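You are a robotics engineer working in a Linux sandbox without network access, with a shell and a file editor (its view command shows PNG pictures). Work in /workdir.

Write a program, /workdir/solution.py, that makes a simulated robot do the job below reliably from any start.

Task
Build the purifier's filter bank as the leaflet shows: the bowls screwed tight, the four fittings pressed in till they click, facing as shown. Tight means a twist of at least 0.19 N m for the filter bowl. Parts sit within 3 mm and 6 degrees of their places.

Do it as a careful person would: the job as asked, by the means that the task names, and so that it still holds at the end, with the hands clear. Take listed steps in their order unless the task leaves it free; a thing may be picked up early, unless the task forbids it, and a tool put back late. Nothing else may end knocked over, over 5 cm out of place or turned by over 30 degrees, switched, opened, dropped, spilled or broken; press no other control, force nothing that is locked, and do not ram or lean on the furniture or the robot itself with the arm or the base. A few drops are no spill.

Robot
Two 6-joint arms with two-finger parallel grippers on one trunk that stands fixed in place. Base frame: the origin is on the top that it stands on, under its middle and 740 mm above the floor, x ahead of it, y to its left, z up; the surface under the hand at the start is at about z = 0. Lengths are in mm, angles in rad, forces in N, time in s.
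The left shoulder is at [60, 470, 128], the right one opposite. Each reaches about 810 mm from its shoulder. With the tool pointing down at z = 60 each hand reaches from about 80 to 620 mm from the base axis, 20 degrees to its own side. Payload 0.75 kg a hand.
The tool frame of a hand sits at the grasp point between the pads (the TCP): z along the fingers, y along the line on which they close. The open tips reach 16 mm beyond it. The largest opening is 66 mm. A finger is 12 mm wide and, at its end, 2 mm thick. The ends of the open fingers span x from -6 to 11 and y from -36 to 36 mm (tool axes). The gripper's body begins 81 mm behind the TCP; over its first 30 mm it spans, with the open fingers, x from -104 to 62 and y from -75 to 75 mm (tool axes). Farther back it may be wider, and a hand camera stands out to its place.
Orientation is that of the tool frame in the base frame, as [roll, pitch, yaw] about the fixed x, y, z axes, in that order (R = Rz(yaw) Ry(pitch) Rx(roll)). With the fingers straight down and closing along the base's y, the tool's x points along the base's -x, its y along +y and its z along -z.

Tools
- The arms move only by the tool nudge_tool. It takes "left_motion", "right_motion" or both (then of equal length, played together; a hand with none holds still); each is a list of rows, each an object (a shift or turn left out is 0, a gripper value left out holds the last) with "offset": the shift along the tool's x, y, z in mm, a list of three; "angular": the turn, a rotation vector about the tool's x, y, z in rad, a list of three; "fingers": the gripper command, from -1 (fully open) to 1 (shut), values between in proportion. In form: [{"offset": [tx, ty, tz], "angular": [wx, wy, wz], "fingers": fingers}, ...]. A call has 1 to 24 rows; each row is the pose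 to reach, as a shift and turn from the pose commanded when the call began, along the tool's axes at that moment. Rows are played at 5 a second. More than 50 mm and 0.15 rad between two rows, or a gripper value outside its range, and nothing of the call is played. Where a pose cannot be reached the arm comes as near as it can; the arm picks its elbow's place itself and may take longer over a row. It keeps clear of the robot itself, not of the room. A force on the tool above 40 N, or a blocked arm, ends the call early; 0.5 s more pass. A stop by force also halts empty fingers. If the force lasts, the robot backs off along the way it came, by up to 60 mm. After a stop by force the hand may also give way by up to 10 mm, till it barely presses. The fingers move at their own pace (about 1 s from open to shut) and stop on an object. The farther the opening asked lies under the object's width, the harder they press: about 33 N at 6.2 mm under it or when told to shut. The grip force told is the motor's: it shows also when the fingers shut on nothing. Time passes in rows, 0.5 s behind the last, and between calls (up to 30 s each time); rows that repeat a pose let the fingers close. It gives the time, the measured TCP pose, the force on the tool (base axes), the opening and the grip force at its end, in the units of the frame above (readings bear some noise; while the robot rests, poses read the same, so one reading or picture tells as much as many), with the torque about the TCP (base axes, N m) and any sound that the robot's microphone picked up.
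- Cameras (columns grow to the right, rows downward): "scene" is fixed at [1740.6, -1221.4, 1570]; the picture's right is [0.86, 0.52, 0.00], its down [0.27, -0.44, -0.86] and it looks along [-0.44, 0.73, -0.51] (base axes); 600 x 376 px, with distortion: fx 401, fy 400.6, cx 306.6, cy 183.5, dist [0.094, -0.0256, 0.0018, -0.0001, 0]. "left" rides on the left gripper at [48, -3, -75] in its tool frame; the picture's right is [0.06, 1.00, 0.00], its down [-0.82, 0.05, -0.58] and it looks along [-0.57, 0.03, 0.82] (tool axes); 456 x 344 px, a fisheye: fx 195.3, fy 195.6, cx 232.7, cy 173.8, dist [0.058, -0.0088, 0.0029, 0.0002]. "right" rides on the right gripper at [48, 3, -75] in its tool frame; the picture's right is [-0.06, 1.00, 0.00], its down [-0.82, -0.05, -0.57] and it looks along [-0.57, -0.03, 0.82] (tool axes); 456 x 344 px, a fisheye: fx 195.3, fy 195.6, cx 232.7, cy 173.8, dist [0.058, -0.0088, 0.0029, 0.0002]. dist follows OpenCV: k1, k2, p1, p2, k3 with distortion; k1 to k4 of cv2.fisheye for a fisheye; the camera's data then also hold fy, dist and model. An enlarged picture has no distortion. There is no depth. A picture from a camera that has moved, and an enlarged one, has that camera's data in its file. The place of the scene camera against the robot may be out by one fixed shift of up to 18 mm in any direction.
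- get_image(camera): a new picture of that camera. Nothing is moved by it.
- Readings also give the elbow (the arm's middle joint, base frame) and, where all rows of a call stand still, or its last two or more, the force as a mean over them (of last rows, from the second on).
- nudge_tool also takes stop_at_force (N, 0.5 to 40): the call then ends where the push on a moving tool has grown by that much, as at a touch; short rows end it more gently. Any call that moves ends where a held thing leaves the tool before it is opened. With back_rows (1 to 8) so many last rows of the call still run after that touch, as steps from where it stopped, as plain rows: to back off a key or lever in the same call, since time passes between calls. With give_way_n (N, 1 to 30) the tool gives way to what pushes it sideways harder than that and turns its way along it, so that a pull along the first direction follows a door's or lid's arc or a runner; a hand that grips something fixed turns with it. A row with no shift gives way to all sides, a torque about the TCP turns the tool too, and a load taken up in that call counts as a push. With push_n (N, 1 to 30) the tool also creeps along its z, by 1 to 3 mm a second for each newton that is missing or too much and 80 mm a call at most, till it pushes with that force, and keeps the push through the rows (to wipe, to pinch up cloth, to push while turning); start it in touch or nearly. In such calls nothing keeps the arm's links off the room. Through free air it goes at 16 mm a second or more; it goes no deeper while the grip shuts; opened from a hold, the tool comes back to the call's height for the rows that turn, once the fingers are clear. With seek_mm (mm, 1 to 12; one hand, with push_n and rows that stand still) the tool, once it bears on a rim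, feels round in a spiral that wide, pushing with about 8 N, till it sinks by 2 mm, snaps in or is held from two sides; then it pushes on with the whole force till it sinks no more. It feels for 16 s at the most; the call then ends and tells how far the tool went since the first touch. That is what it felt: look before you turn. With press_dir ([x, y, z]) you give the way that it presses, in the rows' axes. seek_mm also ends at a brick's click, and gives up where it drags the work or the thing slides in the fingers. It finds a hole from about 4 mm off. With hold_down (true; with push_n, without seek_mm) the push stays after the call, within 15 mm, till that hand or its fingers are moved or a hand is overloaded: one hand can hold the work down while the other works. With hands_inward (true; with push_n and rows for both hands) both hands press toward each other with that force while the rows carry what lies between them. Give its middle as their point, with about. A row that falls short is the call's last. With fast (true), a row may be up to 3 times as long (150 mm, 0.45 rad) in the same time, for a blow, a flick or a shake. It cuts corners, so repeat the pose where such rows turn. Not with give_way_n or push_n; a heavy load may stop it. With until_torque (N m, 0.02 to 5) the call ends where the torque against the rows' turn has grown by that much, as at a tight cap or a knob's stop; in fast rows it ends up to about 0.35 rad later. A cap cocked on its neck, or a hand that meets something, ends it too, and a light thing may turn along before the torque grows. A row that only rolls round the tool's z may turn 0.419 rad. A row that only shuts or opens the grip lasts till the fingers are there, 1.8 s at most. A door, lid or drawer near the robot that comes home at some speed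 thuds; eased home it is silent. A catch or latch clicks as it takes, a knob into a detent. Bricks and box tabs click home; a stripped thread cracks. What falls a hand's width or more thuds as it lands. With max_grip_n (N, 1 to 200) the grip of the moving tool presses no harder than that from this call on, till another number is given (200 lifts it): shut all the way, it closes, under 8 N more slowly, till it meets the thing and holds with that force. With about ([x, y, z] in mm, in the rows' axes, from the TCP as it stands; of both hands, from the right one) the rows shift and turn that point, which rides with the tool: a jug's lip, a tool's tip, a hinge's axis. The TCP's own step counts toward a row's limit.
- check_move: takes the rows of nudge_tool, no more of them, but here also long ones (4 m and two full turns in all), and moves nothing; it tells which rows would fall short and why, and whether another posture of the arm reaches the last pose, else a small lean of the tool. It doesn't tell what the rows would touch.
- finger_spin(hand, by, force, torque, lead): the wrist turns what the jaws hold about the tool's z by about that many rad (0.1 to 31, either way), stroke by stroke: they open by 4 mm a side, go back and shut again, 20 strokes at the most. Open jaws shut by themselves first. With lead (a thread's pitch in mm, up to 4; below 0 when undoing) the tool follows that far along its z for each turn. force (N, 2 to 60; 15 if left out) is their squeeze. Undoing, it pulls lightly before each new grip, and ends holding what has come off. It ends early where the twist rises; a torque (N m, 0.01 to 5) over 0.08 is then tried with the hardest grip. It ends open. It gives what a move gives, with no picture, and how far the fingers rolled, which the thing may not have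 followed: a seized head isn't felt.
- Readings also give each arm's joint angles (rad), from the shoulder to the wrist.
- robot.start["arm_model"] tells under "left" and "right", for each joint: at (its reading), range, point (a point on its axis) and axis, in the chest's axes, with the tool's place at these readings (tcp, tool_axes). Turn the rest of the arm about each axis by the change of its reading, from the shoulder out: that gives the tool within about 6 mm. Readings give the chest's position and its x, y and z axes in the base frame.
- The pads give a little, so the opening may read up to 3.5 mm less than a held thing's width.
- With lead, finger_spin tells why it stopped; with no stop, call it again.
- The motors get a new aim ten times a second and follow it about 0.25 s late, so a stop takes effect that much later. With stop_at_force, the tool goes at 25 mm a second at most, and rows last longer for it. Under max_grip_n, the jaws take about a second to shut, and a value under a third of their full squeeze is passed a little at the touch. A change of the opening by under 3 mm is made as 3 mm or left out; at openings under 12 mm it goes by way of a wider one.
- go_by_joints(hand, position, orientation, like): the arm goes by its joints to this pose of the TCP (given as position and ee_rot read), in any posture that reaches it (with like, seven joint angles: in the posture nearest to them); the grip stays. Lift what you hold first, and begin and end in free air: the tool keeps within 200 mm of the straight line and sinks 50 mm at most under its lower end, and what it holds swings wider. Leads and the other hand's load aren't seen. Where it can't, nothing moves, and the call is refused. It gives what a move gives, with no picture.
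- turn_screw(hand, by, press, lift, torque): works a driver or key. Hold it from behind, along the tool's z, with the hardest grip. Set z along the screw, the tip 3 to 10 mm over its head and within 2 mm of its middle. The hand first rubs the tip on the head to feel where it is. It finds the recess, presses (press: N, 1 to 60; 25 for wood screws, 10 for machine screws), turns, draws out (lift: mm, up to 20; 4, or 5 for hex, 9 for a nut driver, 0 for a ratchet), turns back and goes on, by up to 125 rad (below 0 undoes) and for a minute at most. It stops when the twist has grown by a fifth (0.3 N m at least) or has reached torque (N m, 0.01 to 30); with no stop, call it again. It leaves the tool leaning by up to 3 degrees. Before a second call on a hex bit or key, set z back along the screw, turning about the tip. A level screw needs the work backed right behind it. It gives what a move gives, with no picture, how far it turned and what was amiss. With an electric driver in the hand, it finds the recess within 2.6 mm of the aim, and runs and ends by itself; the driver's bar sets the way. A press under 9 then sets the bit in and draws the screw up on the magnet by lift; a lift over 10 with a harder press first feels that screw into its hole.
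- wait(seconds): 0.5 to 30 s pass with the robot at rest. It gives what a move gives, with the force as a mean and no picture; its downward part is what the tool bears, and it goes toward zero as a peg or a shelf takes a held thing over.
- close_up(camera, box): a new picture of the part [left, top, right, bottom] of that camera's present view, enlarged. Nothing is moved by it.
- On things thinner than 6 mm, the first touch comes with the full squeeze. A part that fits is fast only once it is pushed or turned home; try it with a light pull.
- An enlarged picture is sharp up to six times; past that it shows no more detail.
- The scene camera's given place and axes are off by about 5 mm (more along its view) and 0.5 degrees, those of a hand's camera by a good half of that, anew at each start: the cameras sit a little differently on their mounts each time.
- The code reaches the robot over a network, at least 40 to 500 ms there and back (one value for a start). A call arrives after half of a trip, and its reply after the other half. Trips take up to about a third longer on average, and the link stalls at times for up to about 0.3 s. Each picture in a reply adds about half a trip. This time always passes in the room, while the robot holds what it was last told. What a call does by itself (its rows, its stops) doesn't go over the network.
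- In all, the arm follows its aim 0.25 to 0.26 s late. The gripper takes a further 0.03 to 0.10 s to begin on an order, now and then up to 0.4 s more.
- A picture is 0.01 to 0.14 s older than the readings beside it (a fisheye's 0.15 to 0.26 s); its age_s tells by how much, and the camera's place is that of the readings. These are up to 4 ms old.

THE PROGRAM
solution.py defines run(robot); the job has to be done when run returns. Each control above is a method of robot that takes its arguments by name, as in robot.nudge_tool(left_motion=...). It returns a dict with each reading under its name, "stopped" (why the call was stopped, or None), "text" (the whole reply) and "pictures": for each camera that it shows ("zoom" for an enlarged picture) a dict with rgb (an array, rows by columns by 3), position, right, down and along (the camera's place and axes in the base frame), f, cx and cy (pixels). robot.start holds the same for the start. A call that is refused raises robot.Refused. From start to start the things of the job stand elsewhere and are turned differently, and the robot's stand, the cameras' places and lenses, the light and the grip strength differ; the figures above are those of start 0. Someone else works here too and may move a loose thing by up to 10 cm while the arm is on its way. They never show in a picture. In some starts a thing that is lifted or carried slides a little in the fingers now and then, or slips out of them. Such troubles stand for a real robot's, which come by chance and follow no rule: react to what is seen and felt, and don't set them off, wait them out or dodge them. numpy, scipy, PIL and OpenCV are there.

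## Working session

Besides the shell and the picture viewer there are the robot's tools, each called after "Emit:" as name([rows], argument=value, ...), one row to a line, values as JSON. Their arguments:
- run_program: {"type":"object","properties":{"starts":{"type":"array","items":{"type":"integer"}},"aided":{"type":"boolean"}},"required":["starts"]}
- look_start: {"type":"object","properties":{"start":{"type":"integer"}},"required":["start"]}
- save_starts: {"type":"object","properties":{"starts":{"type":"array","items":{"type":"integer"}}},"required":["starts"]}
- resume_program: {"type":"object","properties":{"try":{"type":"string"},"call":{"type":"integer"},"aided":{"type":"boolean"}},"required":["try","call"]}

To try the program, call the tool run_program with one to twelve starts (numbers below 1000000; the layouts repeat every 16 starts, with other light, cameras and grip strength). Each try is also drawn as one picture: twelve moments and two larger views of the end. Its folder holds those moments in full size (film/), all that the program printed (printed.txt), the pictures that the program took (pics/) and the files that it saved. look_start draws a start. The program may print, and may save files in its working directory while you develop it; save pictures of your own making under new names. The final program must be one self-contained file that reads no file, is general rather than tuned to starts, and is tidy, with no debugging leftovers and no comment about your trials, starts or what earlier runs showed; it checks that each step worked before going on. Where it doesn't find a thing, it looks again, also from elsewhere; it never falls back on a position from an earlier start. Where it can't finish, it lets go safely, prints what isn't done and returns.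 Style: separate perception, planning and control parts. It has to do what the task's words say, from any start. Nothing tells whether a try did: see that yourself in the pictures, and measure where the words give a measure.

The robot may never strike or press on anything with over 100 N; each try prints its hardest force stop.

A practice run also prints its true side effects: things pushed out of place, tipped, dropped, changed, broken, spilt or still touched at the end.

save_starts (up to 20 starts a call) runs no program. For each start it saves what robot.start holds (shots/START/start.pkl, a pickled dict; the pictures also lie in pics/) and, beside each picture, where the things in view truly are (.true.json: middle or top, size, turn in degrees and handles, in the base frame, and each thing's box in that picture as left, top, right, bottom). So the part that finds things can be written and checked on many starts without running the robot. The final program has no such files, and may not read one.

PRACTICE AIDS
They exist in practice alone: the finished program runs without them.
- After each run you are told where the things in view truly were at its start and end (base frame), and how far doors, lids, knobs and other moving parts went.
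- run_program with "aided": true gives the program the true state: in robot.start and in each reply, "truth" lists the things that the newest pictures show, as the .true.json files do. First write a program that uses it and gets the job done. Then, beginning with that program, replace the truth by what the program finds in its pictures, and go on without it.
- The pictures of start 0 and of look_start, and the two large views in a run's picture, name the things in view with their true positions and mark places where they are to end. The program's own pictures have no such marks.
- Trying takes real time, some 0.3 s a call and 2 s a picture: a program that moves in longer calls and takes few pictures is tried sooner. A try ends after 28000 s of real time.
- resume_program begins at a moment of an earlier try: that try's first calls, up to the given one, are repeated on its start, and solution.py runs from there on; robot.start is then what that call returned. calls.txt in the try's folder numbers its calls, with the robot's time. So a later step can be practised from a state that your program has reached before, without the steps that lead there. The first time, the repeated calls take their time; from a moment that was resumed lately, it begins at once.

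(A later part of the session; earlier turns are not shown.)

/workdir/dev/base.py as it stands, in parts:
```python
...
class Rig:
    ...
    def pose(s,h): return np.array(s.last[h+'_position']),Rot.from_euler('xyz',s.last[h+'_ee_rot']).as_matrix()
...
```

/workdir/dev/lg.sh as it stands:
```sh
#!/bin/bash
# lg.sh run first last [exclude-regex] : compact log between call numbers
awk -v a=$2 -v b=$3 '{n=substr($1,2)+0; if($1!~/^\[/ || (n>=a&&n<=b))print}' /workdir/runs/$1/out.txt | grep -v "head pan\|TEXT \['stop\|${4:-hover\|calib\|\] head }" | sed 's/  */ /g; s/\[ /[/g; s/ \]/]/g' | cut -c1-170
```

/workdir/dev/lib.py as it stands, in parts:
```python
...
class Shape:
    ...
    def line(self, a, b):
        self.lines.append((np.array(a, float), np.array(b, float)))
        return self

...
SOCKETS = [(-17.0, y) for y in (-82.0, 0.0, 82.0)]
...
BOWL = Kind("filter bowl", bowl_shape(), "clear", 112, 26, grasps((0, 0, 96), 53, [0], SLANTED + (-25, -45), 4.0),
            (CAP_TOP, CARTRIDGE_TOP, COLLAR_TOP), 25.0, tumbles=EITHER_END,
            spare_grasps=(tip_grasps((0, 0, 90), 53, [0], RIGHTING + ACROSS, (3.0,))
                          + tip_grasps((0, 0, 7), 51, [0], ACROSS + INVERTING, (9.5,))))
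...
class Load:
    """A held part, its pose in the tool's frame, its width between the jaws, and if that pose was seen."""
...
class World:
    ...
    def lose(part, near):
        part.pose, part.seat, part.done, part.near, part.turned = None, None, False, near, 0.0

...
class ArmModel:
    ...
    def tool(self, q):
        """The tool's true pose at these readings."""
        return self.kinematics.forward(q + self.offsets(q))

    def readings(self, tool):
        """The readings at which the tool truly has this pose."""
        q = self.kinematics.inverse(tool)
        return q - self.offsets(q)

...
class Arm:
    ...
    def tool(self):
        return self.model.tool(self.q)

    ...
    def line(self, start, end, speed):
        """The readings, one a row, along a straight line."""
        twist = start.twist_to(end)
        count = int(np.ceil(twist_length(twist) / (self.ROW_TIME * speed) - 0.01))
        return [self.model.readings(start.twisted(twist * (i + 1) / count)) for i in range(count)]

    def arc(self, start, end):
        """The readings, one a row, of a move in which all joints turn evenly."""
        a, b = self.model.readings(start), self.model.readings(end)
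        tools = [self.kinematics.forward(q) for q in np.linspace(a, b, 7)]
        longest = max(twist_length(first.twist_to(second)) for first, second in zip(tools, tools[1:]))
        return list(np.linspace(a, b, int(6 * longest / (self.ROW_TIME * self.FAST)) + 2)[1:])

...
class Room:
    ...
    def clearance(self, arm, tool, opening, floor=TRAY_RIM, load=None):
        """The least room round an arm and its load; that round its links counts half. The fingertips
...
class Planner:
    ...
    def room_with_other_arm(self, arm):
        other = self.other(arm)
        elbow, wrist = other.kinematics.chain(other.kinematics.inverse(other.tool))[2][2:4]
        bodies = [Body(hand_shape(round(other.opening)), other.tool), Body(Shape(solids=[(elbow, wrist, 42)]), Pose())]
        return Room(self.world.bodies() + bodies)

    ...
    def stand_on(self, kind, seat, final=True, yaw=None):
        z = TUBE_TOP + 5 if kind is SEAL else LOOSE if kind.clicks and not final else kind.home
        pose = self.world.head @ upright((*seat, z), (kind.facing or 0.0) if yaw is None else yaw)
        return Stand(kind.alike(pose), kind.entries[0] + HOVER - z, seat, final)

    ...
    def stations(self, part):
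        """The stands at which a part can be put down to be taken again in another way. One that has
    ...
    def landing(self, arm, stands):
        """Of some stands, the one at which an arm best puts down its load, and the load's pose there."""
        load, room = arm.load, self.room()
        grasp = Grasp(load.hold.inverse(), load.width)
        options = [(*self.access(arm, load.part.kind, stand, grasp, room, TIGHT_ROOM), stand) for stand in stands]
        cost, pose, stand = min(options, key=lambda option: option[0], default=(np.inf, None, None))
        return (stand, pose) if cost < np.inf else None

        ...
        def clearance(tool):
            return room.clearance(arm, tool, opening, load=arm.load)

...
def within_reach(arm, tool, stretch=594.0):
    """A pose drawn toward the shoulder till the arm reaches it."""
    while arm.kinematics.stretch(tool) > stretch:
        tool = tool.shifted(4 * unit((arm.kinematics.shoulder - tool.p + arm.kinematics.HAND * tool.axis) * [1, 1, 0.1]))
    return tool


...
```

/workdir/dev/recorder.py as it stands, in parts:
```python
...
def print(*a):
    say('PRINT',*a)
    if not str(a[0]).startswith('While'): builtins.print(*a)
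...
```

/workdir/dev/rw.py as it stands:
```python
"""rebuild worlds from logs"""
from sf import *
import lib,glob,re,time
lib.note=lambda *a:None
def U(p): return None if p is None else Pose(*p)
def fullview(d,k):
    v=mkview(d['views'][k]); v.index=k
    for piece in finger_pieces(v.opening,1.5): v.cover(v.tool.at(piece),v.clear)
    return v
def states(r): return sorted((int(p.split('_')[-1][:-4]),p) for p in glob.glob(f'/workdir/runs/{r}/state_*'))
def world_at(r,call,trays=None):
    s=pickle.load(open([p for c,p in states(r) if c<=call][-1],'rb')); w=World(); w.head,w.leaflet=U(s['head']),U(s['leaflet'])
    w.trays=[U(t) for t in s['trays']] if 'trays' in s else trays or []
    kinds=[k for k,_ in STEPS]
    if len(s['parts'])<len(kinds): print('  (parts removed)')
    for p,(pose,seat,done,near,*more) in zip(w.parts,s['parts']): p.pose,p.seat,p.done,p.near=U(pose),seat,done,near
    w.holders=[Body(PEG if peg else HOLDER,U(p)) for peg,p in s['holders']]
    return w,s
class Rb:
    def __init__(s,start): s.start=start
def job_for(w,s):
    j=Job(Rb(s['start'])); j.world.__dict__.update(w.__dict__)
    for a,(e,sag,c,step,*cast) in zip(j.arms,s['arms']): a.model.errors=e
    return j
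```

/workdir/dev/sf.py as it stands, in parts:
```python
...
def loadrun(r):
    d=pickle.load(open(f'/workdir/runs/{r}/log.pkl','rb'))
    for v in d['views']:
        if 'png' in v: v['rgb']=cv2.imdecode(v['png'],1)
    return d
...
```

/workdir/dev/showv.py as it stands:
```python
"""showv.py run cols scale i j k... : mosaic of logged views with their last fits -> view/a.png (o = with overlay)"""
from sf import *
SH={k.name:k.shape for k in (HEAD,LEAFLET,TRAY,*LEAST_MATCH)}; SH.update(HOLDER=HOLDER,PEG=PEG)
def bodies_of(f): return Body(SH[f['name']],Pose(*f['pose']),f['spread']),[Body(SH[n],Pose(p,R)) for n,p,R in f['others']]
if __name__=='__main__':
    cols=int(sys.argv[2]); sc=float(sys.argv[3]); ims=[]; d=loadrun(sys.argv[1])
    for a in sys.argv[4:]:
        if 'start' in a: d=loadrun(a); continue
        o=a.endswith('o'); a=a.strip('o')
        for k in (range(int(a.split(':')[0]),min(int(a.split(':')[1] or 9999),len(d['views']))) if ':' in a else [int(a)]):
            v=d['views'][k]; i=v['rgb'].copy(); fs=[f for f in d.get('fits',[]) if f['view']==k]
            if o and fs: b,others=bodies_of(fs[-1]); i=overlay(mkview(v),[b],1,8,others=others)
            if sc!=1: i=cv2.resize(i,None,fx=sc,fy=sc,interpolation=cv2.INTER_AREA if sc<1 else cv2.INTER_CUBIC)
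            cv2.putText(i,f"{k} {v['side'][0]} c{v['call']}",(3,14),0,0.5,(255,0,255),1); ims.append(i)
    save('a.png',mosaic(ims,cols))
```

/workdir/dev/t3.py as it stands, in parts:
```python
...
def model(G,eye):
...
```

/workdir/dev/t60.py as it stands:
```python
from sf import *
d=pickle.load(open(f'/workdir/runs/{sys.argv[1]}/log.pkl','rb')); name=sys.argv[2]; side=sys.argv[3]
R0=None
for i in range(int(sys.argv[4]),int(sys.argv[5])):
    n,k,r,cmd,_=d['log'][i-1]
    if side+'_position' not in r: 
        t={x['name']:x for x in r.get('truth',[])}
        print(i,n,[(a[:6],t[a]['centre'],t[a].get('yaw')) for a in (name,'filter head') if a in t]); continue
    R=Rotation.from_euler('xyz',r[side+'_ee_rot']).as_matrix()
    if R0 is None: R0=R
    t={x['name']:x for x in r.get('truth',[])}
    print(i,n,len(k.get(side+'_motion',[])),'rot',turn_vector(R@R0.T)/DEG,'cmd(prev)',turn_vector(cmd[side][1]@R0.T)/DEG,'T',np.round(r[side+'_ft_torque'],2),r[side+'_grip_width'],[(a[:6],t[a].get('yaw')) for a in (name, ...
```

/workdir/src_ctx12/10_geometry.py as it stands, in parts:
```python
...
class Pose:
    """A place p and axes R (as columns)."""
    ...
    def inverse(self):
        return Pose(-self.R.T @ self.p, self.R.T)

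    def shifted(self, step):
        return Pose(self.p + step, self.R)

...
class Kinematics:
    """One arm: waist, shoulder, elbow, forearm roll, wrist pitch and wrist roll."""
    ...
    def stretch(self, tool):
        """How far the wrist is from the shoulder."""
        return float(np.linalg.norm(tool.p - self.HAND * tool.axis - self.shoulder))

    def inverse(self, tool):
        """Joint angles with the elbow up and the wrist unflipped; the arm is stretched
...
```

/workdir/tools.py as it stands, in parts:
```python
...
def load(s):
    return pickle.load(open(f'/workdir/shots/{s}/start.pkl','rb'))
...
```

```bash
cd /workdir && cat src/45_tracking.py; cat src/22_hand.py | sed -n 45,98p
```

```text
# --------------------------------------------------------------------------------------
# Keeping the world up to date
# --------------------------------------------------------------------------------------

# The match from which on a search believes in a thing, in the order in which they are searched for.
LEAST_MATCH = {SEAL: 0.45, OUTLET: 0.14, INLET: 0.12, STOPPER: 0.3, CAP: 0.35, MINERAL: 0.38, CARBON: 0.38,
               TUBE: 0.38, GAUGE: 0.28, SEDIMENT: 0.4, BOWL: 0.2}
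# The share of its edges and the match from which on a close view shows a part, and the share that leaves no doubt.
LEAST_FIT = {SEAL: (0.5, 0.18), OUTLET: (0.56, 0.18), INLET: (0.56, 0.18), STOPPER: (0.45, 0.18), CAP: (0.45, 0.15),
             MINERAL: (0.42, 0.25), CARBON: (0.42, 0.25), TUBE: (0.48, 0.28), GAUGE: (0.46, 0.18), SEDIMENT: (0.42, 0.18),
             BOWL: (0.33, 0.08)}
SURE_SHARE = 0.66
LEAFLET_AREA = [[200, -220], [440, 220]]


def standing(kind, turned):
    """How a part stands on its tray, turned by up to so many degrees."""
    yaws = [0] if kind.facing is None else kind.facing / DEG + np.arange(-turned, turned + 1, 20)
    return [Rest(Pose(Z * (HOLDER_FLOOR if kind.clicks else TRAY_TOP)), np.array(yaws) * DEG)]


def lying(kind, attitudes):
    """How a part lies with some attitudes, turned any way."""
    yaws = np.arange(0, 180 if kind.reversible else 360, 9 if kind.height > 70 else 20) * DEG
    return [Rest(kind.laid(axes, Z * TRAY_TOP / 2), yaws[:1] if kind.facing is None and axes[2, 2] < -0.99 else yaws,
                 5.0 if kind.height > 70 else 3.5) for axes in attitudes]


def any_rests(kind, slants=(0,)):
    """All the ways in which a part may come to rest. Propped up on something, it slants by some degrees."""
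    return standing(kind, 80 if kind is GAUGE else 180) + lying(
        kind, [turn(Y * slant * DEG) @ axes for slant in slants for axes in kind.attitudes])


def is_met(fit, share, count=20):
    return fit.count >= count and fit.share >= share


def shown(view, kind, pose):
    """How well a view bears out, by colour and edges, that a kind of thing has a pose."""
    return float(match([Clues(view)], kind, pose, np.zeros((1, 3)), 0.6)[0])


def is_seen(view, kind, body, fit):
    least_share, least_match = LEAST_FIT[kind]
    return is_met(fit, least_share, 12) and shown(view, kind, body.pose) > least_match


def dial_first(view, pose):
    """A gauge's pose, turned round if a view shows its black back in the place of its white dial, or the reverse."""
    eye = pose.local(view.pose.p) - DIAL * Z
    pixels = view.pixels(pose.at(circle(DIAL * [np.sign(eye[0]), 1, 1], X, 8, 20)))
    if abs(eye[0]) - DIAL[0] < 0.15 * np.linalg.norm(eye) or not view.shows(pixels).all():
        return pose
    level = np.median(view.sample(view.rgb, pixels[None])[0].min(1)) / np.percentile(view.rgb.max(2), 75)
    return pose @ upright((0, 0, 0), np.pi) if (level < 0.35 if eye[0] > 0 else level > 0.72) else pose


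def likeliest(view, kind, guesses, others=()):
    """The pose of a part that a view bears out best, or None. The first guess has the benefit of the
    doubt, as has a fit that stays near its guess. The others are tried only while none fits well."""
    best = (0.0, None)
    for rank, body in enumerate(guesses):
        prior = body.pose
        fit = locate(view, body, others)
        note('  fit', kind.name, view.index, rank, fit.count, round(fit.share, 2), prior.twist_to(body.pose) * [1, 1, 1, 57, 57, 57], 'match', round(shown(view, kind, body.pose), 2)) if rank < 2 else None  #dev
        if is_seen(view, kind, body, fit):
            doubt = 0.05 * (rank > 0) + 0.012 * np.linalg.norm(body.pose.at(kind.middle) - prior.at(kind.middle))
            best = max(best, (fit.share - doubt, body.pose), key=lambda pair: pair[0])
        if best[0] > SURE_SHARE:
            break
    return best[1]


class Tracker:
    """Brings the world up to date from views."""

    def __init__(self, world):
        self.world = world

    def find_leaflet(self, views):
        clues = [Clues(view, self.world.bodies()) for view in views]
        found = search(clues, LEAFLET, [Rest(Pose(), np.arange(-30, 31, 4) * DEG, 9.0)], LEAFLET_AREA, least=0.3)
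        note('leaflet', [(round(s, 2), p.p, round(p.yaw / DEG)) for s, p in found])  #dev
        self.world.leaflet = found[0][1] if found else None

    def find_parts(self, views, parts, area):
        """Searches an area for parts as they are laid out."""
        clues = [Clues(view, self.world.bodies()) for view in views]
        for kind, least in LEAST_MATCH.items():
            wanted = [part for part in parts if part.kind is kind]
            rests = standing(kind, 20) + (lying(kind, kind.attitudes[:1]) if kind is BOWL else [])
            found = search(clues, kind, rests, area, len(wanted), least) if wanted else []
            if wanted: note('found', kind.name, len(wanted), [(round(s, 2), p.p.round(), round(p.axis[2], 1)) for s, p in found])  #dev
            for part, (_, pose) in zip(wanted, found):
                self.world.set(part, pose)

    def lookalikes(self, part):
        """The known things that a search could take for a part."""
        world, colour = self.world, part.kind.colour
        if colour not in BRIGHT_COLOURS:
            return world.bodies(part)
        return [Body(LEAFLET.shape, world.leaflet)] + [
            world.body_of(other) for other in world.parts if other.pose and other is not part
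            and colour in (other.kind.colour, *dict(other.kind.trim))]

    def find_stray(self, views, part, area, phantoms):
        """Whether a missing part seems to rest, in whatever way, within an area."""
        clues = [Clues(view, self.lookalikes(part) + phantoms, 4.0) for view in views]
        least = LEAST_MATCH[part.kind] * (0.4 if part.kind.colour in BRIGHT_COLOURS else 0.8)
        found = search(clues, part.kind, any_rests(part.kind), area, 1, least, alone=True)
        note('found', part.kind.name, 1, [(round(s, 2), p.p.round(), round(p.axis[2], 1)) for s, p in found])  #dev
        if found:
            self.world.set(part, found[0][1])
        return bool(found)

    def find_tray(self, views, area):
        clues = [Clues(view, self.world.bodies()) for view in views]
        found = search(clues, TRAY, [Rest(Pose(), np.arange(-15, 16, 3) * DEG, 6.0)], area, least=0.35)
        note('tray', [(round(s, 2), p.p, round(p.yaw / DEG)) for s, p in found])  #dev
        self.world.trays += [pose for _, pose in found]

    def note_holders(self):
        """Takes the trays' pegs and holders from the parts as they are laid out."""
        self.world.holders = [Body(HOLDER if part.kind.clicks else PEG, part.pose) for part in self.world.parts
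                              if part.pose and is_upright(part.pose) and (part.kind.clicks or part.kind is TUBE)]

    def make_out(self, view, part):
        """Whether a close view shows a part about where a search has put it. It may lie in any way there."""
        kind, middle = part.kind, part.pose.at(part.kind.middle)[:2]
        clues, least, guesses = [Clues(view, self.lookalikes(part), 3.0)], 0.5 * LEAST_MATCH[kind], []
        rests = any_rests(kind, (0, -12, 12) if kind.height > 70 else (0, -24, 24))
        rough = ranked(rough_matches(clues, kind, rests, [middle - 22, middle + 22], 0.5 * least), clues, kind, True)
        for score, pose, _ in ranked(polished(clues, kind, rough[:20]), clues, kind, True):
            if score > least and all(twist_length(pose.twist_to(other.pose)) > 80 for other in guesses):
                guesses.append(uncertain(kind.shape, pose, 2, 2, 4, 0.14, 0.14, 0.08, frame=Pose(pose.at(kind.middle))))
        return self.settle(view, part, likeliest(view, kind, guesses[:6], self.world.bodies(part)))

    def settle(self, view, part, pose):
        """Takes over the pose that a view has given for a loose part, if there is one."""
        if pose:
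            pose = dial_first(view, pose) if part.kind is GAUGE else pose
            self.world.set(part, upright(pose.p, pose.yaw) if is_upright(pose) else pose)
        return bool(pose)

    def follow_head(self, view, load=None):
        """The head's pose as a view has it, which takes in the errors that the arm has there, or None.
        Where little of it shows, that has to fit the better."""
        world = self.world
        others = world.part_bodies() + ([Body(load.part.kind.shape, view.tool @ load.hold)] if load else [])
        count = len(visible_edges(view, Body(HEAD.shape, world.head), others)[0])
        for shift, yaw in ((3, 0.015), (12, 0.08)) if count >= 45 else ((1.5, 0.007),):
            body = uncertain(HEAD.shape, world.head, shift, shift, 1, 0.004, 0.004, yaw)
            fit = locate(view, body, others)
            note('head', view.index, fit.count, round(fit.share, 2), world.head.twist_to(body.pose) * [1, 1, 1, 57, 57, 57])  #dev
            if is_met(fit, 0.42, 40) or is_met(fit, 0.58, 12):
                world.head = upright(body.pose.p * [1, 1, 0], body.pose.yaw)
                return body.pose
        return world.head if count < 14 else None

    def follow_loose(self, view, part):
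        """Whether a part that rests on a tray or the table is still about where it was."""
        kind = part.kind
        tilt, yaw = (0.01, 0.0 if kind.facing is None else 0.15) if is_upright(part.pose) else (0.05, 0.1)
        body = uncertain(kind.shape, part.pose, 4, 4, 1.5, tilt, tilt, yaw, frame=Pose(part.pose.at(kind.middle)))
        pose = likeliest(view, kind, [body], self.world.bodies(part))
        note('loose', kind.name, view.index, pose and part.pose.twist_to(pose) * [1, 1, 1, 57, 57, 57])  #dev
        return self.settle(view, part, pose)

    def follow_seated(self, view, head, part, anywhere=False):
        """Whether a part is on its seat of the head as this arm sees that. It may sit askew, a fitting
        may have turned, and if so told it may be stuck anywhere on its way down."""
        kind, z = part.kind, part.pose.p[2]
        ways = [(z, 0, 0.015, 2.5), (z, 0, 0.1, 4)]
        if kind.facing is not None:
            ways += [(z, yaw, 0.015, 2.5) for yaw in sorted(range(-160, 181, 20), key=abs)[1:9 if kind is GAUGE else None]]
        if anywhere:
            ways += [(height, 0, 0.1, 4) for height in np.arange(kind.home, kind.entries[0], 12)]
        spin = 0.0 if kind.facing is None else 0.12
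        guesses = (uncertain(kind.shape, head @ upright((*part.seat, height), part.pose.yaw + yaw * DEG),
                             0.6 + 6 * tilt, 0.6 + 6 * tilt, rise, tilt, tilt, spin) for height, yaw, tilt, rise in ways)
        others = [other for other in self.world.with_head_at(head).bodies(part) if kind is not BOWL or other.shape is HEAD.shape]
        pose = likeliest(view, kind, guesses, others)
        if pose:
            part.pose = head.inverse() @ pose
        note('seated', kind.name, view.index, pose and (part.pose.p - [*part.seat, 0], part.pose.axis[:2] * 57, 'yaw', round(part.pose.yaw / DEG, 1)))  #dev
        return bool(pose)

    def follow_load(self, view, load):
        """Whether a held part is in the hand, and how it lies there."""
        kind, spin = load.part.kind, 0.02 if load.part.kind.facing is None else 0.05
        guesses = (uncertain(kind.shape, view.tool @ load.hold, 2.5 * scale, 0.6, 2.5 * scale, 0.02, 0.06 * scale, spin * scale,
                             frame=view.tool @ Pose(Z * 5)) for scale in ((0.25, 1, 3) if load.seen else (0.7, 3)))
        pose = likeliest(view, kind, guesses)
        hold = pose and view.tool.inverse() @ pose
        note('load', kind.name, view.index, pose and load.hold.twist_to(hold) * [1, 1, 1, 57, 57, 57])  #dev
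        if hold and any(kind.shape.contains(hold.local(point), 8) for point in PADS):
            load.hold, load.seen = hold, True
            return True
        return False

    """Points on the hand, each with the room that it needs round it."""
    fingers = np.vstack([finger_section(z, opening, side, count=3 if z > -15 else 4)
                         for z in (15.5, 8, 0, -10, -20, -35, -50, -62) for side in (-1, 1)])
    body = np.vstack([box_points(spans, 17 if spans[2][0] > -150 else 34) for spans in HAND_BOXES])
    points = np.vstack([fingers, body])
    return points, np.interp(-points[:, 2], [-12, 0, 70], [0, 0.7, 4])


@dataclass(eq=False)
class Grasp:
    """The tool's pose in a thing's frame, the thing's width between the jaws, and how poor a
    choice it is."""

    tool: Pose
    width: float
    cost: float = 0.0


def grasps(point, width, headings, leans, pad=3.0, above=-99.0, cost=0.0):
    """Grasps with level jaws that hold a point of a thing at z = pad of the tool, or nearer to the
    tips where these have to stay above some height of the thing. Angles are in degrees."""
    found = []
    for heading, lean in product(headings, leans):
        R, depth = tool_axes(heading * DEG, lean * DEG), pad
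        if abs(lean) < 80:
            free = point[2] - above - TIP_HALF_WIDTH * abs(np.sin(lean * DEG))
            depth = max(pad, TIP_Z - free / np.cos(lean * DEG))
        awkward = ((abs(lean) - 15) / 40) ** 2 + 0.7 * (lean < 0)
        found.append(Grasp(Pose(point - R @ [TIP_X, 0, depth], R), width, cost + awkward))
    return found


def tip_grasps(point, width, headings, leans, pads=(9.5, 13.5), axes=np.eye(3)):
    """Grasps near the fingertips for a thing that has fallen over, and so lies close to the table.
    The headings and leans refer to some axes of the thing."""
    return [Grasp(Pose(point - R @ [TIP_X, 0, pad], R), width, 1.0 + (pad / 10) ** 4)
            for heading, lean, pad in product(headings, leans, pads) for R in [axes @ tool_axes(heading * DEG, lean * DEG)]]


def corner_grasps(point, width):
    """Leaning grasps in which the lowest corners of the fingertips lie beside a point."""
    return [Grasp(Pose(point - R @ (TIP_X + TIP_HALF_WIDTH, 0, TIP_Z), R), width, (lean / 25) ** 2)
            for lean in (10, 16, 22, 28, 34, 40) for R in [tool_axes(0, lean * DEG)]]


def rim_grasps(point, width, headings, leans, pad, cost):
    """Grasps across a cylinder that lies along x, for which the jaws need not be level."""
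    found = []
    for heading, lean, side in product(headings, leans, (1, -1)):
        fingers = tool_axes(heading * DEG, lean * DEG)[:, 2]
        jaws = side * unit(np.cross(X, fingers))
        R = np.array([np.cross(jaws, fingers), jaws, fingers]).T
        found.append(Grasp(Pose(point - R @ [TIP_X, 0, pad], R), width, cost + (lean / 60) ** 2))
    return found
```

```bash
cd /workdir/dev && export OMP_NUM_THREADS=1; python3 t60.py 029_start85 "outlet elbow" left 1173 1189 | cut -c1-130; python3 showv.py 029_start85 4 0.6 288o 289o 290o 291o 293o 294 296o 301o
```

```text
1173 nudge_tool 3 rot [0. 0. 0.] cmd(prev) [-1.5  -2.04  1.07] T [-0.04 -0.04  0.11] 14.3 [('filter', 87.0)]
1174 close_up [('filter', [417.0, -37.0, 24.0], 87.0)]
1175 close_up [('filter', [417.0, -37.0, 24.0], 87.0)]
1176 nudge_tool 2 rot [ 0.22 -0.07 -0.07] cmd(prev) [-0.37 -0.28  0.13] T [-0.03  0.07 -0.08] 14.3 [('filter', 87.0)]
1177 nudge_tool 2 rot [ 0.57 -0.44  0.49] cmd(prev) [ 0.1  -0.71  0.27] T [ 0.   0.1 -0.1] 14.3 [('filter', 87.0)]
1178 nudge_tool 2 rot [ 0.57 -0.48  0.3 ] cmd(prev) [ 0.09 -0.66  0.51] T [-0.02 -0.1   0.07] 14.3 [('filter', 87.0)]
1179 nudge_tool 2 rot [ 0.1  -0.13  0.24] cmd(prev) [-0.14 -0.49  0.2 ] T [ 0.03  0.   -0.02] 14.3 [('filter', 87.0)]
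1180 nudge_tool 4 rot [0.37 0.19 0.04] cmd(prev) [-0.37 -0.44  0.2 ] T [-0.03  0.01 -0.11] 14.3 [('filter', 88.0)]
1181 nudge_tool 2 rot [0.35 0.03 0.15] cmd(prev) [ 0.1  -0.27  0.4 ] T [-0.01  0.07 -0.08] 14.3 [('filter', 88.0)]
1182 nudge_tool 4 rot [-0.   -0.    0.52] cmd(prev) [-0.91 -2.11  0.34] T [ 0.2   0.12 -0.08] 14.3 [('filter', 87.0)]
1183 nudge_tool 4 rot [-0.29 -0.04  0.48] cmd(prev) [ 0.1  -0.28  0.33] T [ 0.09 -0.01 -0.04] 14.3 [('filter', 87.0)]
1184 nudge_tool 4 rot [-0.19 -0.09  0.53] cmd(prev) [ 0.35 -0.04  0.4 ] T [ 0.06  0.04 -0.08] 14.3 [('filter', 87.0)]
1185 nudge_tool 4 rot [-0.19 -0.09  0.64] cmd(prev) [1.36 0.91 0.07] T [ 0.2   0.11 -0.12] 14.3 [('filter', 87.0)]
1186 nudge_tool 2 rot [-0.29 -0.    0.56] cmd(prev) [ 2.36  1.88 -0.03] T [ 0.12 -0.05  0.05] 14.3 [('filter', 87.0)]
1187 nudge_tool 2 rot [-0.29 -0.    0.56] cmd(prev) [-1.11 -1.26  0.72] T [ 0.06 -0.09  0.05] 25.2 [('filter', 87.0)]
1188 nudge_tool 6 rot [-0.17  0.02  0.4 ] cmd(prev) [-1.11 -1.26  0.72] T [-0.02 -0.07  0.07] 25.2 [('filter', 87.0)]
```

View /workdir/view/a.png

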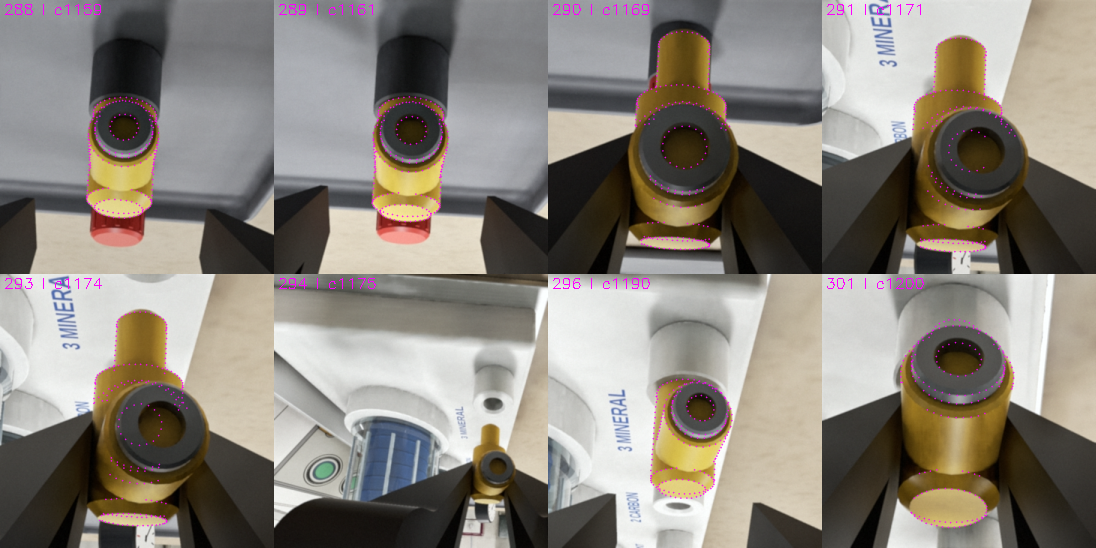

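```bash
cd /workdir/dev && export OMP_NUM_THREADS=1 && cat > t62.py <<'EOF'
from rw import *
r='029_start93'; d=loadrun(r)
def setup(call,view):
    w,s=world_at(r,call); j=job_for(w,s); j.arms[0].link.readings=[x[2] for x in d['log'][:call] if 'left_position' in x[2]][-1]
    arm=j.arms[1]; f=[f for f in d['fits'] if f['view']==view][-1]; tool=Pose(*d['views'][view]['tool'])
    part=min((p for p in j.world.parts if p.kind is BOWL and p.pose),key=lambda p:np.linalg.norm(p.pose.p-MOVED)); j.world.lose(part,tool.p)
    arm.load=Load(part,tool.inverse()@Pose(*f['pose']),53); return j,arm,part
if __name__=='__main__':
  for call,view,MOVED in ((608,177,np.array([448,-279,4])),(626,182,np.array([315,-349,1]))):
    j,arm,part=setup(call,view); pl=j.planner; t=pl.stand_on(BOWL,SOCKETS[2])
    print('head',j.world.head.p,'tool',arm.tool.p,arm.q,'hold',arm.load.hold.p,arm.load.hold.axis)
    L=pl.landing(arm,[t]); print('landing',L and L[1].p)
    if not L: L=pl.landing(arm,pl.stations(part)); print('station',L[1].p)
    goal=L[1].shifted(Z*L[0].rise)@arm.load.hold.inverse(); print('goal',goal.p,arm.model.readings(goal),arm.kinematics.stretch(goal))
    room=pl.room_with_other_arm(arm); start=arm.tool
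    for height in (0,150,240,300):
        vias=[within_reach(arm,tool.shifted(Z*max(height-tool.p[2],0))) for tool in (start,goal)]
        qs=arm.line(start,vias[0],arm.FAST)+arm.arc(*vias)+arm.line(vias[-1],goal,arm.FAST); qs=np.array(qs)
        print(height,qs.min(0),qs.max(0),min(room.clearance(arm,arm.model.tool(q),53,load=arm.load) for q in qs))
  print(Kinematics.LOW,Kinematics.HIGH)
EOF
python3 t62.py; bash lg.sh 029_start93 628 660 | grep -v "clear way"; sed -n 60,149p ../src/10_geometry.py
```

```text
head [428.26  29.93   0.  ] tool [ 448.89 -283.35  134.78] [0.16 0.51 1.35 0.63 1.8  0.95] hold [-72.58  -2.34  71.99] [ 0.73  0.02 -0.68]
landing [411.89 112.06  25.  ]
goal [411.1  108.95 242.21] [0.97 0.7  0.66 0.18 1.05 2.81] 589.6330446628698
0 [0.22 0.52 0.66 0.18 1.05 1.08] [0.97 0.7  1.3  0.6  1.74 2.81] -18.52715156101715
150 [0.16 0.49 0.66 0.18 1.05 0.98] [0.97 0.7  1.32 0.64 1.83 2.81] -19.77047067863907
240 [0.16 0.46 0.66 0.18 1.05 1.01] [0.97 0.7  1.28 0.69 2.05 2.81] -6.7213979486960795
300 [0.16 0.45 0.64 0.17 1.05 1.01] [0.97 0.7  1.28 0.78 2.21 2.84] 11.414411355843527
head [428.26  29.93   0.  ] tool [ 319.03 -348.03  128.9 ] [0.4  0.33 1.66 0.02 2.01 0.02] hold [-70.49  -0.07  72.13] [ 0.72  0.   -0.69]
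landing [411.89 112.06  25.  ]
goal [410.77 109.02 240.8 ] [0.97 0.72 0.63 0.18 1.09 2.83] 591.8383203053561
0 [0.43 0.35 0.63 0.03 1.09 0.15] [0.97 0.72 1.62 0.18 1.97 2.83] -23.269439743271278
150 [0.4  0.3  0.63 0.02 1.09 0.03] [0.97 0.72 1.63 0.18 2.08 2.83] -24.199396499428516
240 [0.4  0.23 0.63 0.02 1.09 0.03] [0.97 0.72 1.6  0.18 2.35 2.83] -21.59716801395291
300 [0.4  0.23 0.63 0.02 1.09 0.03] [0.97 0.72 1.6  0.18 2.55 2.86] 9.418258430751905
[-3.05 -1.81  0.22 -3.05 -1.83 -3.05] [3.05 1.22 3.1  3.05 2.19 3.05]
[628 785s] PRINT Giving up: fitting the filter bowl does not work out.
[633 797s] === STEP tidy
[633 797s] slide from [428.3 29.9 0.] -0.4 to [519.9 27.6 0.] -8.8
[633 797s] forks [(15, ([-66., 122., 48.]), 15), (15, ([-66., -122., 48.]), 15)]
[648 827s] PRINT Not done: filter bowl (socket 3), filter bowl (socket 2), filter bowl (socket 1), blue inlet elbow (port 1), yellow outlet elbow (port 4), pressure gauge
[648 827s] real time 2119 cpu 104 pictures 186

    def twisted(self, twist):
        """Shifted by twist[:3] and turned about its own origin by twist[3:]."""
        return Pose(self.p + twist[:3], turn(twist[3:]) @ self.R)

    def twist_to(self, other):
        return np.r_[other.p - self.p, turn_vector(other.R @ self.R.T)]

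    def turned_about(self, point, vector):
        R = turn(vector)
        return Pose(point + R @ (self.p - point), R @ self.R)

    @property
    def axis(self):
        return self.R[:, 2]

    @property
    def yaw(self):
        return bearing(self.R[:, 0])


def upright(p, yaw=0.0):
    return Pose(p, turn(Z * yaw))


def tool_axes(heading, lean):
    """Tool axes with level jaws, the fingers leaning from straight down toward a heading."""
    return turn(Z * heading) @ turn(Y * (np.pi - lean))


def lean_of(tool):
    return float(np.arccos(np.clip(-tool.axis[2], -1, 1)))


class Kinematics:
    """One arm: waist, shoulder, elbow, forearm roll, wrist pitch and wrist roll."""

    UPPER = np.array([60.0, 0.0, 300.0])
    FORE = 300.0
    HAND = 199.7
    LOW = np.array([-3.05, -1.81, 0.22, -3.05, -1.83, -3.05])
    HIGH = np.array([3.05, 1.22, 3.10, 3.05, 2.19, 3.05])

    def __init__(self, shoulder):
        self.shoulder = np.array(shoulder, float)

    def chain(self, q):
        """The tool's pose, and each joint's axis with a point on it."""
        waist = turn(Z * q[0])
        upper = waist @ turn(Y * q[1])
        fore = upper @ turn(Y * q[2])
        rolled = fore @ turn(Z * q[3])
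        pitched = rolled @ turn(Y * q[4])
        elbow = self.shoulder + upper @ self.UPPER
        wrist = elbow + fore[:, 2] * self.FORE
        tool = Pose(wrist + pitched[:, 2] * self.HAND, pitched @ turn(Z * q[5]))
        axes = np.array([Z, waist[:, 1], waist[:, 1], fore[:, 2], rolled[:, 1], pitched[:, 2]])
        return tool, axes, np.array([self.shoulder, self.shoulder, elbow, wrist, wrist, wrist])

    def forward(self, q):
        return self.chain(q)[0]

    def jacobian(self, q, point):
        _, axes, points = self.chain(q)
        return np.vstack([np.cross(axes, point - points).T, axes.T])

    def links(self, tool):
        """Points along the upper arm, the elbow and the forearm, and the arm's radius at each."""
        q = self.inverse(tool)
        upper = turn(Z * q[0]) @ turn(Y * q[1])
        elbow, wrist = self.shoulder + upper @ self.UPPER, tool.p - self.HAND * tool.axis
        points = np.vstack([self.shoulder + np.outer(np.arange(150, 300, 20), upper[:, 2]),
                            elbow + np.outer([-25, 25], upper[:, 1]), np.linspace(elbow, wrist, 13)])
        return points, np.repeat([17, 26, 24, 33], [8, 4, 5, 6])

    def stretch(self, tool):
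        """How far the wrist is from the shoulder."""
        return float(np.linalg.norm(tool.p - self.HAND * tool.axis - self.shoulder))

    def inverse(self, tool):
        """Joint angles with the elbow up and the wrist unflipped; the arm is stretched
        out toward a pose that lies too far off."""
        wrist = tool.p - self.HAND * tool.axis - self.shoulder
        upper, crank = np.linalg.norm(self.UPPER), np.arctan2(self.UPPER[0], self.UPPER[2])
        cosine = (wrist @ wrist - upper ** 2 - self.FORE ** 2) / (2 * upper * self.FORE)
        bend = np.arccos(np.clip(cosine, -1, 1))
        lift = np.arctan2(self.FORE * np.sin(bend), upper + self.FORE * np.cos(bend))
        q = [bearing(wrist), np.arctan2(np.hypot(*wrist[:2]), wrist[2]) - lift - crank, bend + crank]
        M = (turn(Z * q[0]) @ turn(Y * (q[1] + q[2]))).T @ tool.R
        return np.array(q + [bearing(M[:, 2]), np.arccos(np.clip(M[2, 2], -1, 1)), np.arctan2(M[2, 1], -M[2, 0])])
```

```bash
cd /workdir && bash dev/lg.sh 029_start81 795 850 "hover\|calib" | grep -v "fit filter" | cut -c1-130 | head -44; echo; bash dev/lg.sh 029_start94 500 530 | cut -c1-130; echo; bash dev/lg.sh 029_start82 1140 1160 "xxx" | cut -c1-130; grep -h -B1 STOPPED runs/029_start{86,94,95}/out.txt | sed 's/  */ /g' | cut -c1-140 | grep -v "^--" | head -20
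```

```text
[795 1039s] TRY filter bowl 1 1.2 [3.6 0.7 -1.8] F [0.7, 2.1, 5.8]
[796 1041s] TRY filter bowl 1 2.2 [1.1 0.2 -1.3] F [2.6, 5.5, 0.8]
[797 1044s] TRY filter bowl 1 3.2 [1.6 -0.1 -1.5] F [3.2, 6.6, 3.0]
[798 1046s] TRY filter bowl 1 None [2.2 0.2 -1.5] F [4.9, 7.6, 2.0]
[801 1049s] load filter bowl 222 [-0.3 0.1 0.4 0. -0.4 0.]
[802 1049s] head 223 53 0.74 [0.1 0.3 -0.3 -0. -0. -0.]
[807 1054s] TRY filter bowl 2 1.2 [3.9 0.1 -1.9] F [1.8, 3.8, 6.7]
[808 1057s] TRY filter bowl 2 2.2 [0.8 -0.1 -1.6] F [0.6, 1.9, -0.3]
[809 1060s] TRY filter bowl 2 3.2 [1.2 -0.1 -1.6] F [4.3, 7.2, 0.9]
[810 1062s] TRY filter bowl 2 None [2.1 0.3 -1.7] F [3.6, 6.3, 0.5]
[813 1065s] load filter bowl 224 [-0.2 -0.1 0.1 0. -0.1 -0.]
[814 1065s] head 225 52 0.79 [0. -0. -0.1 -0. -0. -0.]
[818 1070s] TRY filter bowl 3 1.2 [3.3 -0.6 -2.2] F [-1.7, 0.6, 6.3]
[819 1072s] TRY filter bowl 3 2.2 [1.3 -0.4 -2.1] F [4.8, 7.0, 2.4]
[820 1075s] TRY filter bowl 3 3.2 [1.6 -0.2 -2.2] F [3.7, 6.7, 2.6]
[821 1078s] TRY filter bowl 3 None [1.7 0.8 -2.2] F [5.4, 8.0, 3.2]
[824 1080s] load filter bowl 226 [-0. 0.6 -0.6 -0.4 0.2 0.]
[825 1080s] head 227 54 0.72 [-0.2 -0.1 0. -0. -0. 0.1]
[828 1084s] TRY filter bowl 4 1.2 [0.6 -0.5 -1.6] F [0.0, 0.9, 4.3]
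[829 1087s] TRY filter bowl 4 2.2 [-0.1 -0.4 -1.4] F [4.8, 7.7, 0.6]
[830 1089s] TRY filter bowl 4 3.2 [0.9 0.3 -1.5] F [4.4, 6.4, 2.2]
[831 1092s] TRY filter bowl 4 None [1. 0.4 -1.5] F [4.0, 8.7, 1.5]
[832 1093s] PRINT While fitting the filter bowl: the filter bowl does not go onto its seat.
[835 1097s] load filter bowl 228 [1.3 -0.8 -1.4 0.5 1. -0.]
[836 1097s] head 229 67 0.88 [-0.6 -0. -0.5 -0. -0. 0.1]
[838 1099s] load filter bowl 230 [-0. -0.1 -0.1 0.5 -0.1 -0.]
[839 1099s] head 231 69 0.83 [0.1 0.1 -0.2 -0. -0. -0.1]
[842 1103s] TRY filter bowl 0 1.2 [1.3 0.1 -8.] F [5.0, 8.0, 1.3]
[844 1104s] load filter bowl 232 [0.1 -0. -0.1 -0.2 0.2 0.]
[845 1104s] head 233 64 0.88 [-0. 0. -0.1 -0. -0. -0.1]
[849 1110s] TRY filter bowl 0 1.2 [-0.2 -0. -6.9] F [4.1, 7.4, 1.1]

[502 706s] TRY sediment cartridge 0 1.2 [-0.3 0.6 -8.1] F [1.2, 1.3, 2.2]
[503 708s] push 0.0 [-0.2 0.3 97.5] lag -0.4 aside [0. 0.] F [1.5, 1.2, 1.6] 36.7 
[504 709s] push 0.0 [-0.7 0.7 81.9] lag -0.6 aside [0.1 -0.1] F [1.5, 1.0, 1.9] 36.7 
[505 711s] push 0.0 [0. -0.3 66.9] lag -0.0 aside [0.5 -0.5] F [-0.4, 1.0, 1.8] 36.7 
[506 712s] push 0.0 [-0.2 -0. 51.4] lag -0.5 aside [0.4 -0.3] F [0.5, 0.8, 1.6] 36.7 
[507 714s] push 0.0 [-0. -0. 36.5] lag 0.2 aside [0.6 -0.3] F [-0.7, -0.4, 6.8] 36.7 
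[508 715s] push 0.1 [1.9 0.5 35.8] lag 3.5 aside [0.6 -0.3] F [-1.1, -0.7, 12.9] 36.7 
[509 717s] push 6.1 [2. 0.5 35.5] lag 3.2 aside [-0.4 -0.6] F [0.8, 0.5, 17.7] 36.7 
[514 721s] fit sediment cartridge 148 0 149 0.7 [-0.1 -1.1 2.1 -1. 0.3 -0.] match 0.49
[514 721s] seated sediment cartridge 148 (([-0.2, -1.1, 36.4]), ([0.3, 0.9]), 'yaw', 50.0)
[514 721s] === STEP end cap 82.0 True
[514 721s] MOVE 2.7 right [547. -259. 4.] -> (-17.0, 82.0) hd/lean [60, 33] w 34
[516 726s] fit end cap 149 0 231 0.07 [0.9 4.7 1. 0. -0. -0.] match 0.0
[516 726s] loose end cap 149 None
[517 726s] fit end cap 150 0 230 0.07 [2.7 4.3 1.2 0. -0. 0.] match 0.0
[517 726s] loose end cap 150 None
[519 730s] fit end cap 151 0 172 0.0 [0. 0. 0. 0. 0. 0.] match 0.0
[519 730s] loose end cap 151 None
[521 732s] fit end cap 152 0 171 0.0 [0. 0. 0. 0. 0. 0.] match 0.0
[521 732s] loose end cap 152 None
[523 736s] fit end cap 153 0 168 0.0 [0. 0. 0. 0. 0. 0.] match 0.0
[523 736s] loose end cap 153 None
[523 736s] PRINT While fitting the end cap: the end cap is not where it should be.
[527 741s] found end cap 1 [((0.74), ([488., -252., 4.]), (1.0))]
[529 744s] fit end cap 156 0 162 0.89 [-0.3 0. 0.6 -0.2 -0.1 0.] match 0.63

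[1142 1501s] head 298 29 0.93 [0.4 0.1 -0. 0. 0. 0.]
[1148 1508s] head 299 34 0.91 [0.5 -0.2 -0.2 -0. 0. 0.1]
[1154 1518s] head 300 35 0.57 [-1.3 -1.8 0.9 -0. 0. 0.]
[1155 1518s] head 301 23 0.57 [-1.3 -0.4 0. -0. 0. 0.1]
[1155 1518s] PRINT While sliding the head: the filter head is not where it was.
[1158 1525s] head 302 77 0.69 [-7.7 -2.3 -0.3 0. -0. -0.3]
[1159 1528s] PRINT The filter bank is built.
[1159 1528s] real time 5249 cpu 126 pictures 303
[436 640s] push 12.2 [ 2.8 -0.1 34. ] lag 11.0 aside [-2.7 0.1] F [-0.3, -2.5, 33.2] 23.0 
[437 642s] STOPPED nudge_tool stopped in row 4 (left hand): the force on the tool passed its limit at 42 N (the readings are from after the 
[437 642s] push 18.8 [ 2.9 0. 34.2] lag 11.2 aside [-4. 0.2] F [-2.5, 2.2, 6.6] 23.0 
[438 644s] STOPPED nudge_tool stopped in row 5 (left hand): the force on the tool passed its limit at 42 N (the readings are from after the 
[438 644s] push 25.6 [ 1.6 -0.1 34.1] lag 11.1 aside [-4. 0.1] F [-1.9, 1.9, 5.6] 23.0 
[439 645s] STOPPED nudge_tool stopped in row 5 (left hand): the force on the tool passed its limit at 48 N (the readings are from after the 
[439 645s] push 32.4 [ 1.8 -0.1 33.9] lag 10.9 aside [-4. 0.2] F [-2.3, 2.0, 5.4] 23.0 
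[440 647s] STOPPED nudge_tool stopped in row 5 (left hand): the force on the tool passed its limit at 50 N (the readings are from after the 
[255 383s] push 16.8 [ 1.6 0.5 29. ] lag 6.0 aside [-3.4 -0.8] F [1.8, 2.2, 34.6] 23.0 
[256 384s] STOPPED nudge_tool stopped in row 4 (right hand): the force on the tool passed its limit at 43 N (the readings are from after the
[256 384s] push 22.8 [ 1.4 0.4 29.6] lag 6.6 aside [-4. -1.1] F [-2.4, -1.1, 1.2] 23.0 
[257 386s] STOPPED nudge_tool stopped in row 5 (right hand): the force on the tool passed its limit at 43 N (the readings are from after the
[257 386s] push 28.8 [ 1.2 0.3 29.5] lag 6.5 aside [-4. -1.2] F [-1.6, -1.9, 1.2] 23.0 
[258 387s] STOPPED nudge_tool stopped in row 5 (right hand): the force on the tool passed its limit at 57 N (the readings are from after the
[413 630s] push 22.7 [ 1.7 0.4 30.3] lag 7.3 aside [-4. -0.3] F [4.7, -4.5, 38.5] 23.0 
[414 631s] STOPPED nudge_tool stopped in row 2 (left hand): the force on the tool passed its limit at 42 N (the readings are from after the 
[414 631s] push 28.7 [ 2.1 -0. 30.1] lag 7.1 aside [-4. -0.5] F [0.3, -1.8, 7.9] 23.0 
[415 633s] STOPPED nudge_tool stopped in row 5 (left hand): the force on the tool passed its limit at 40 N (the readings are from after the 
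```

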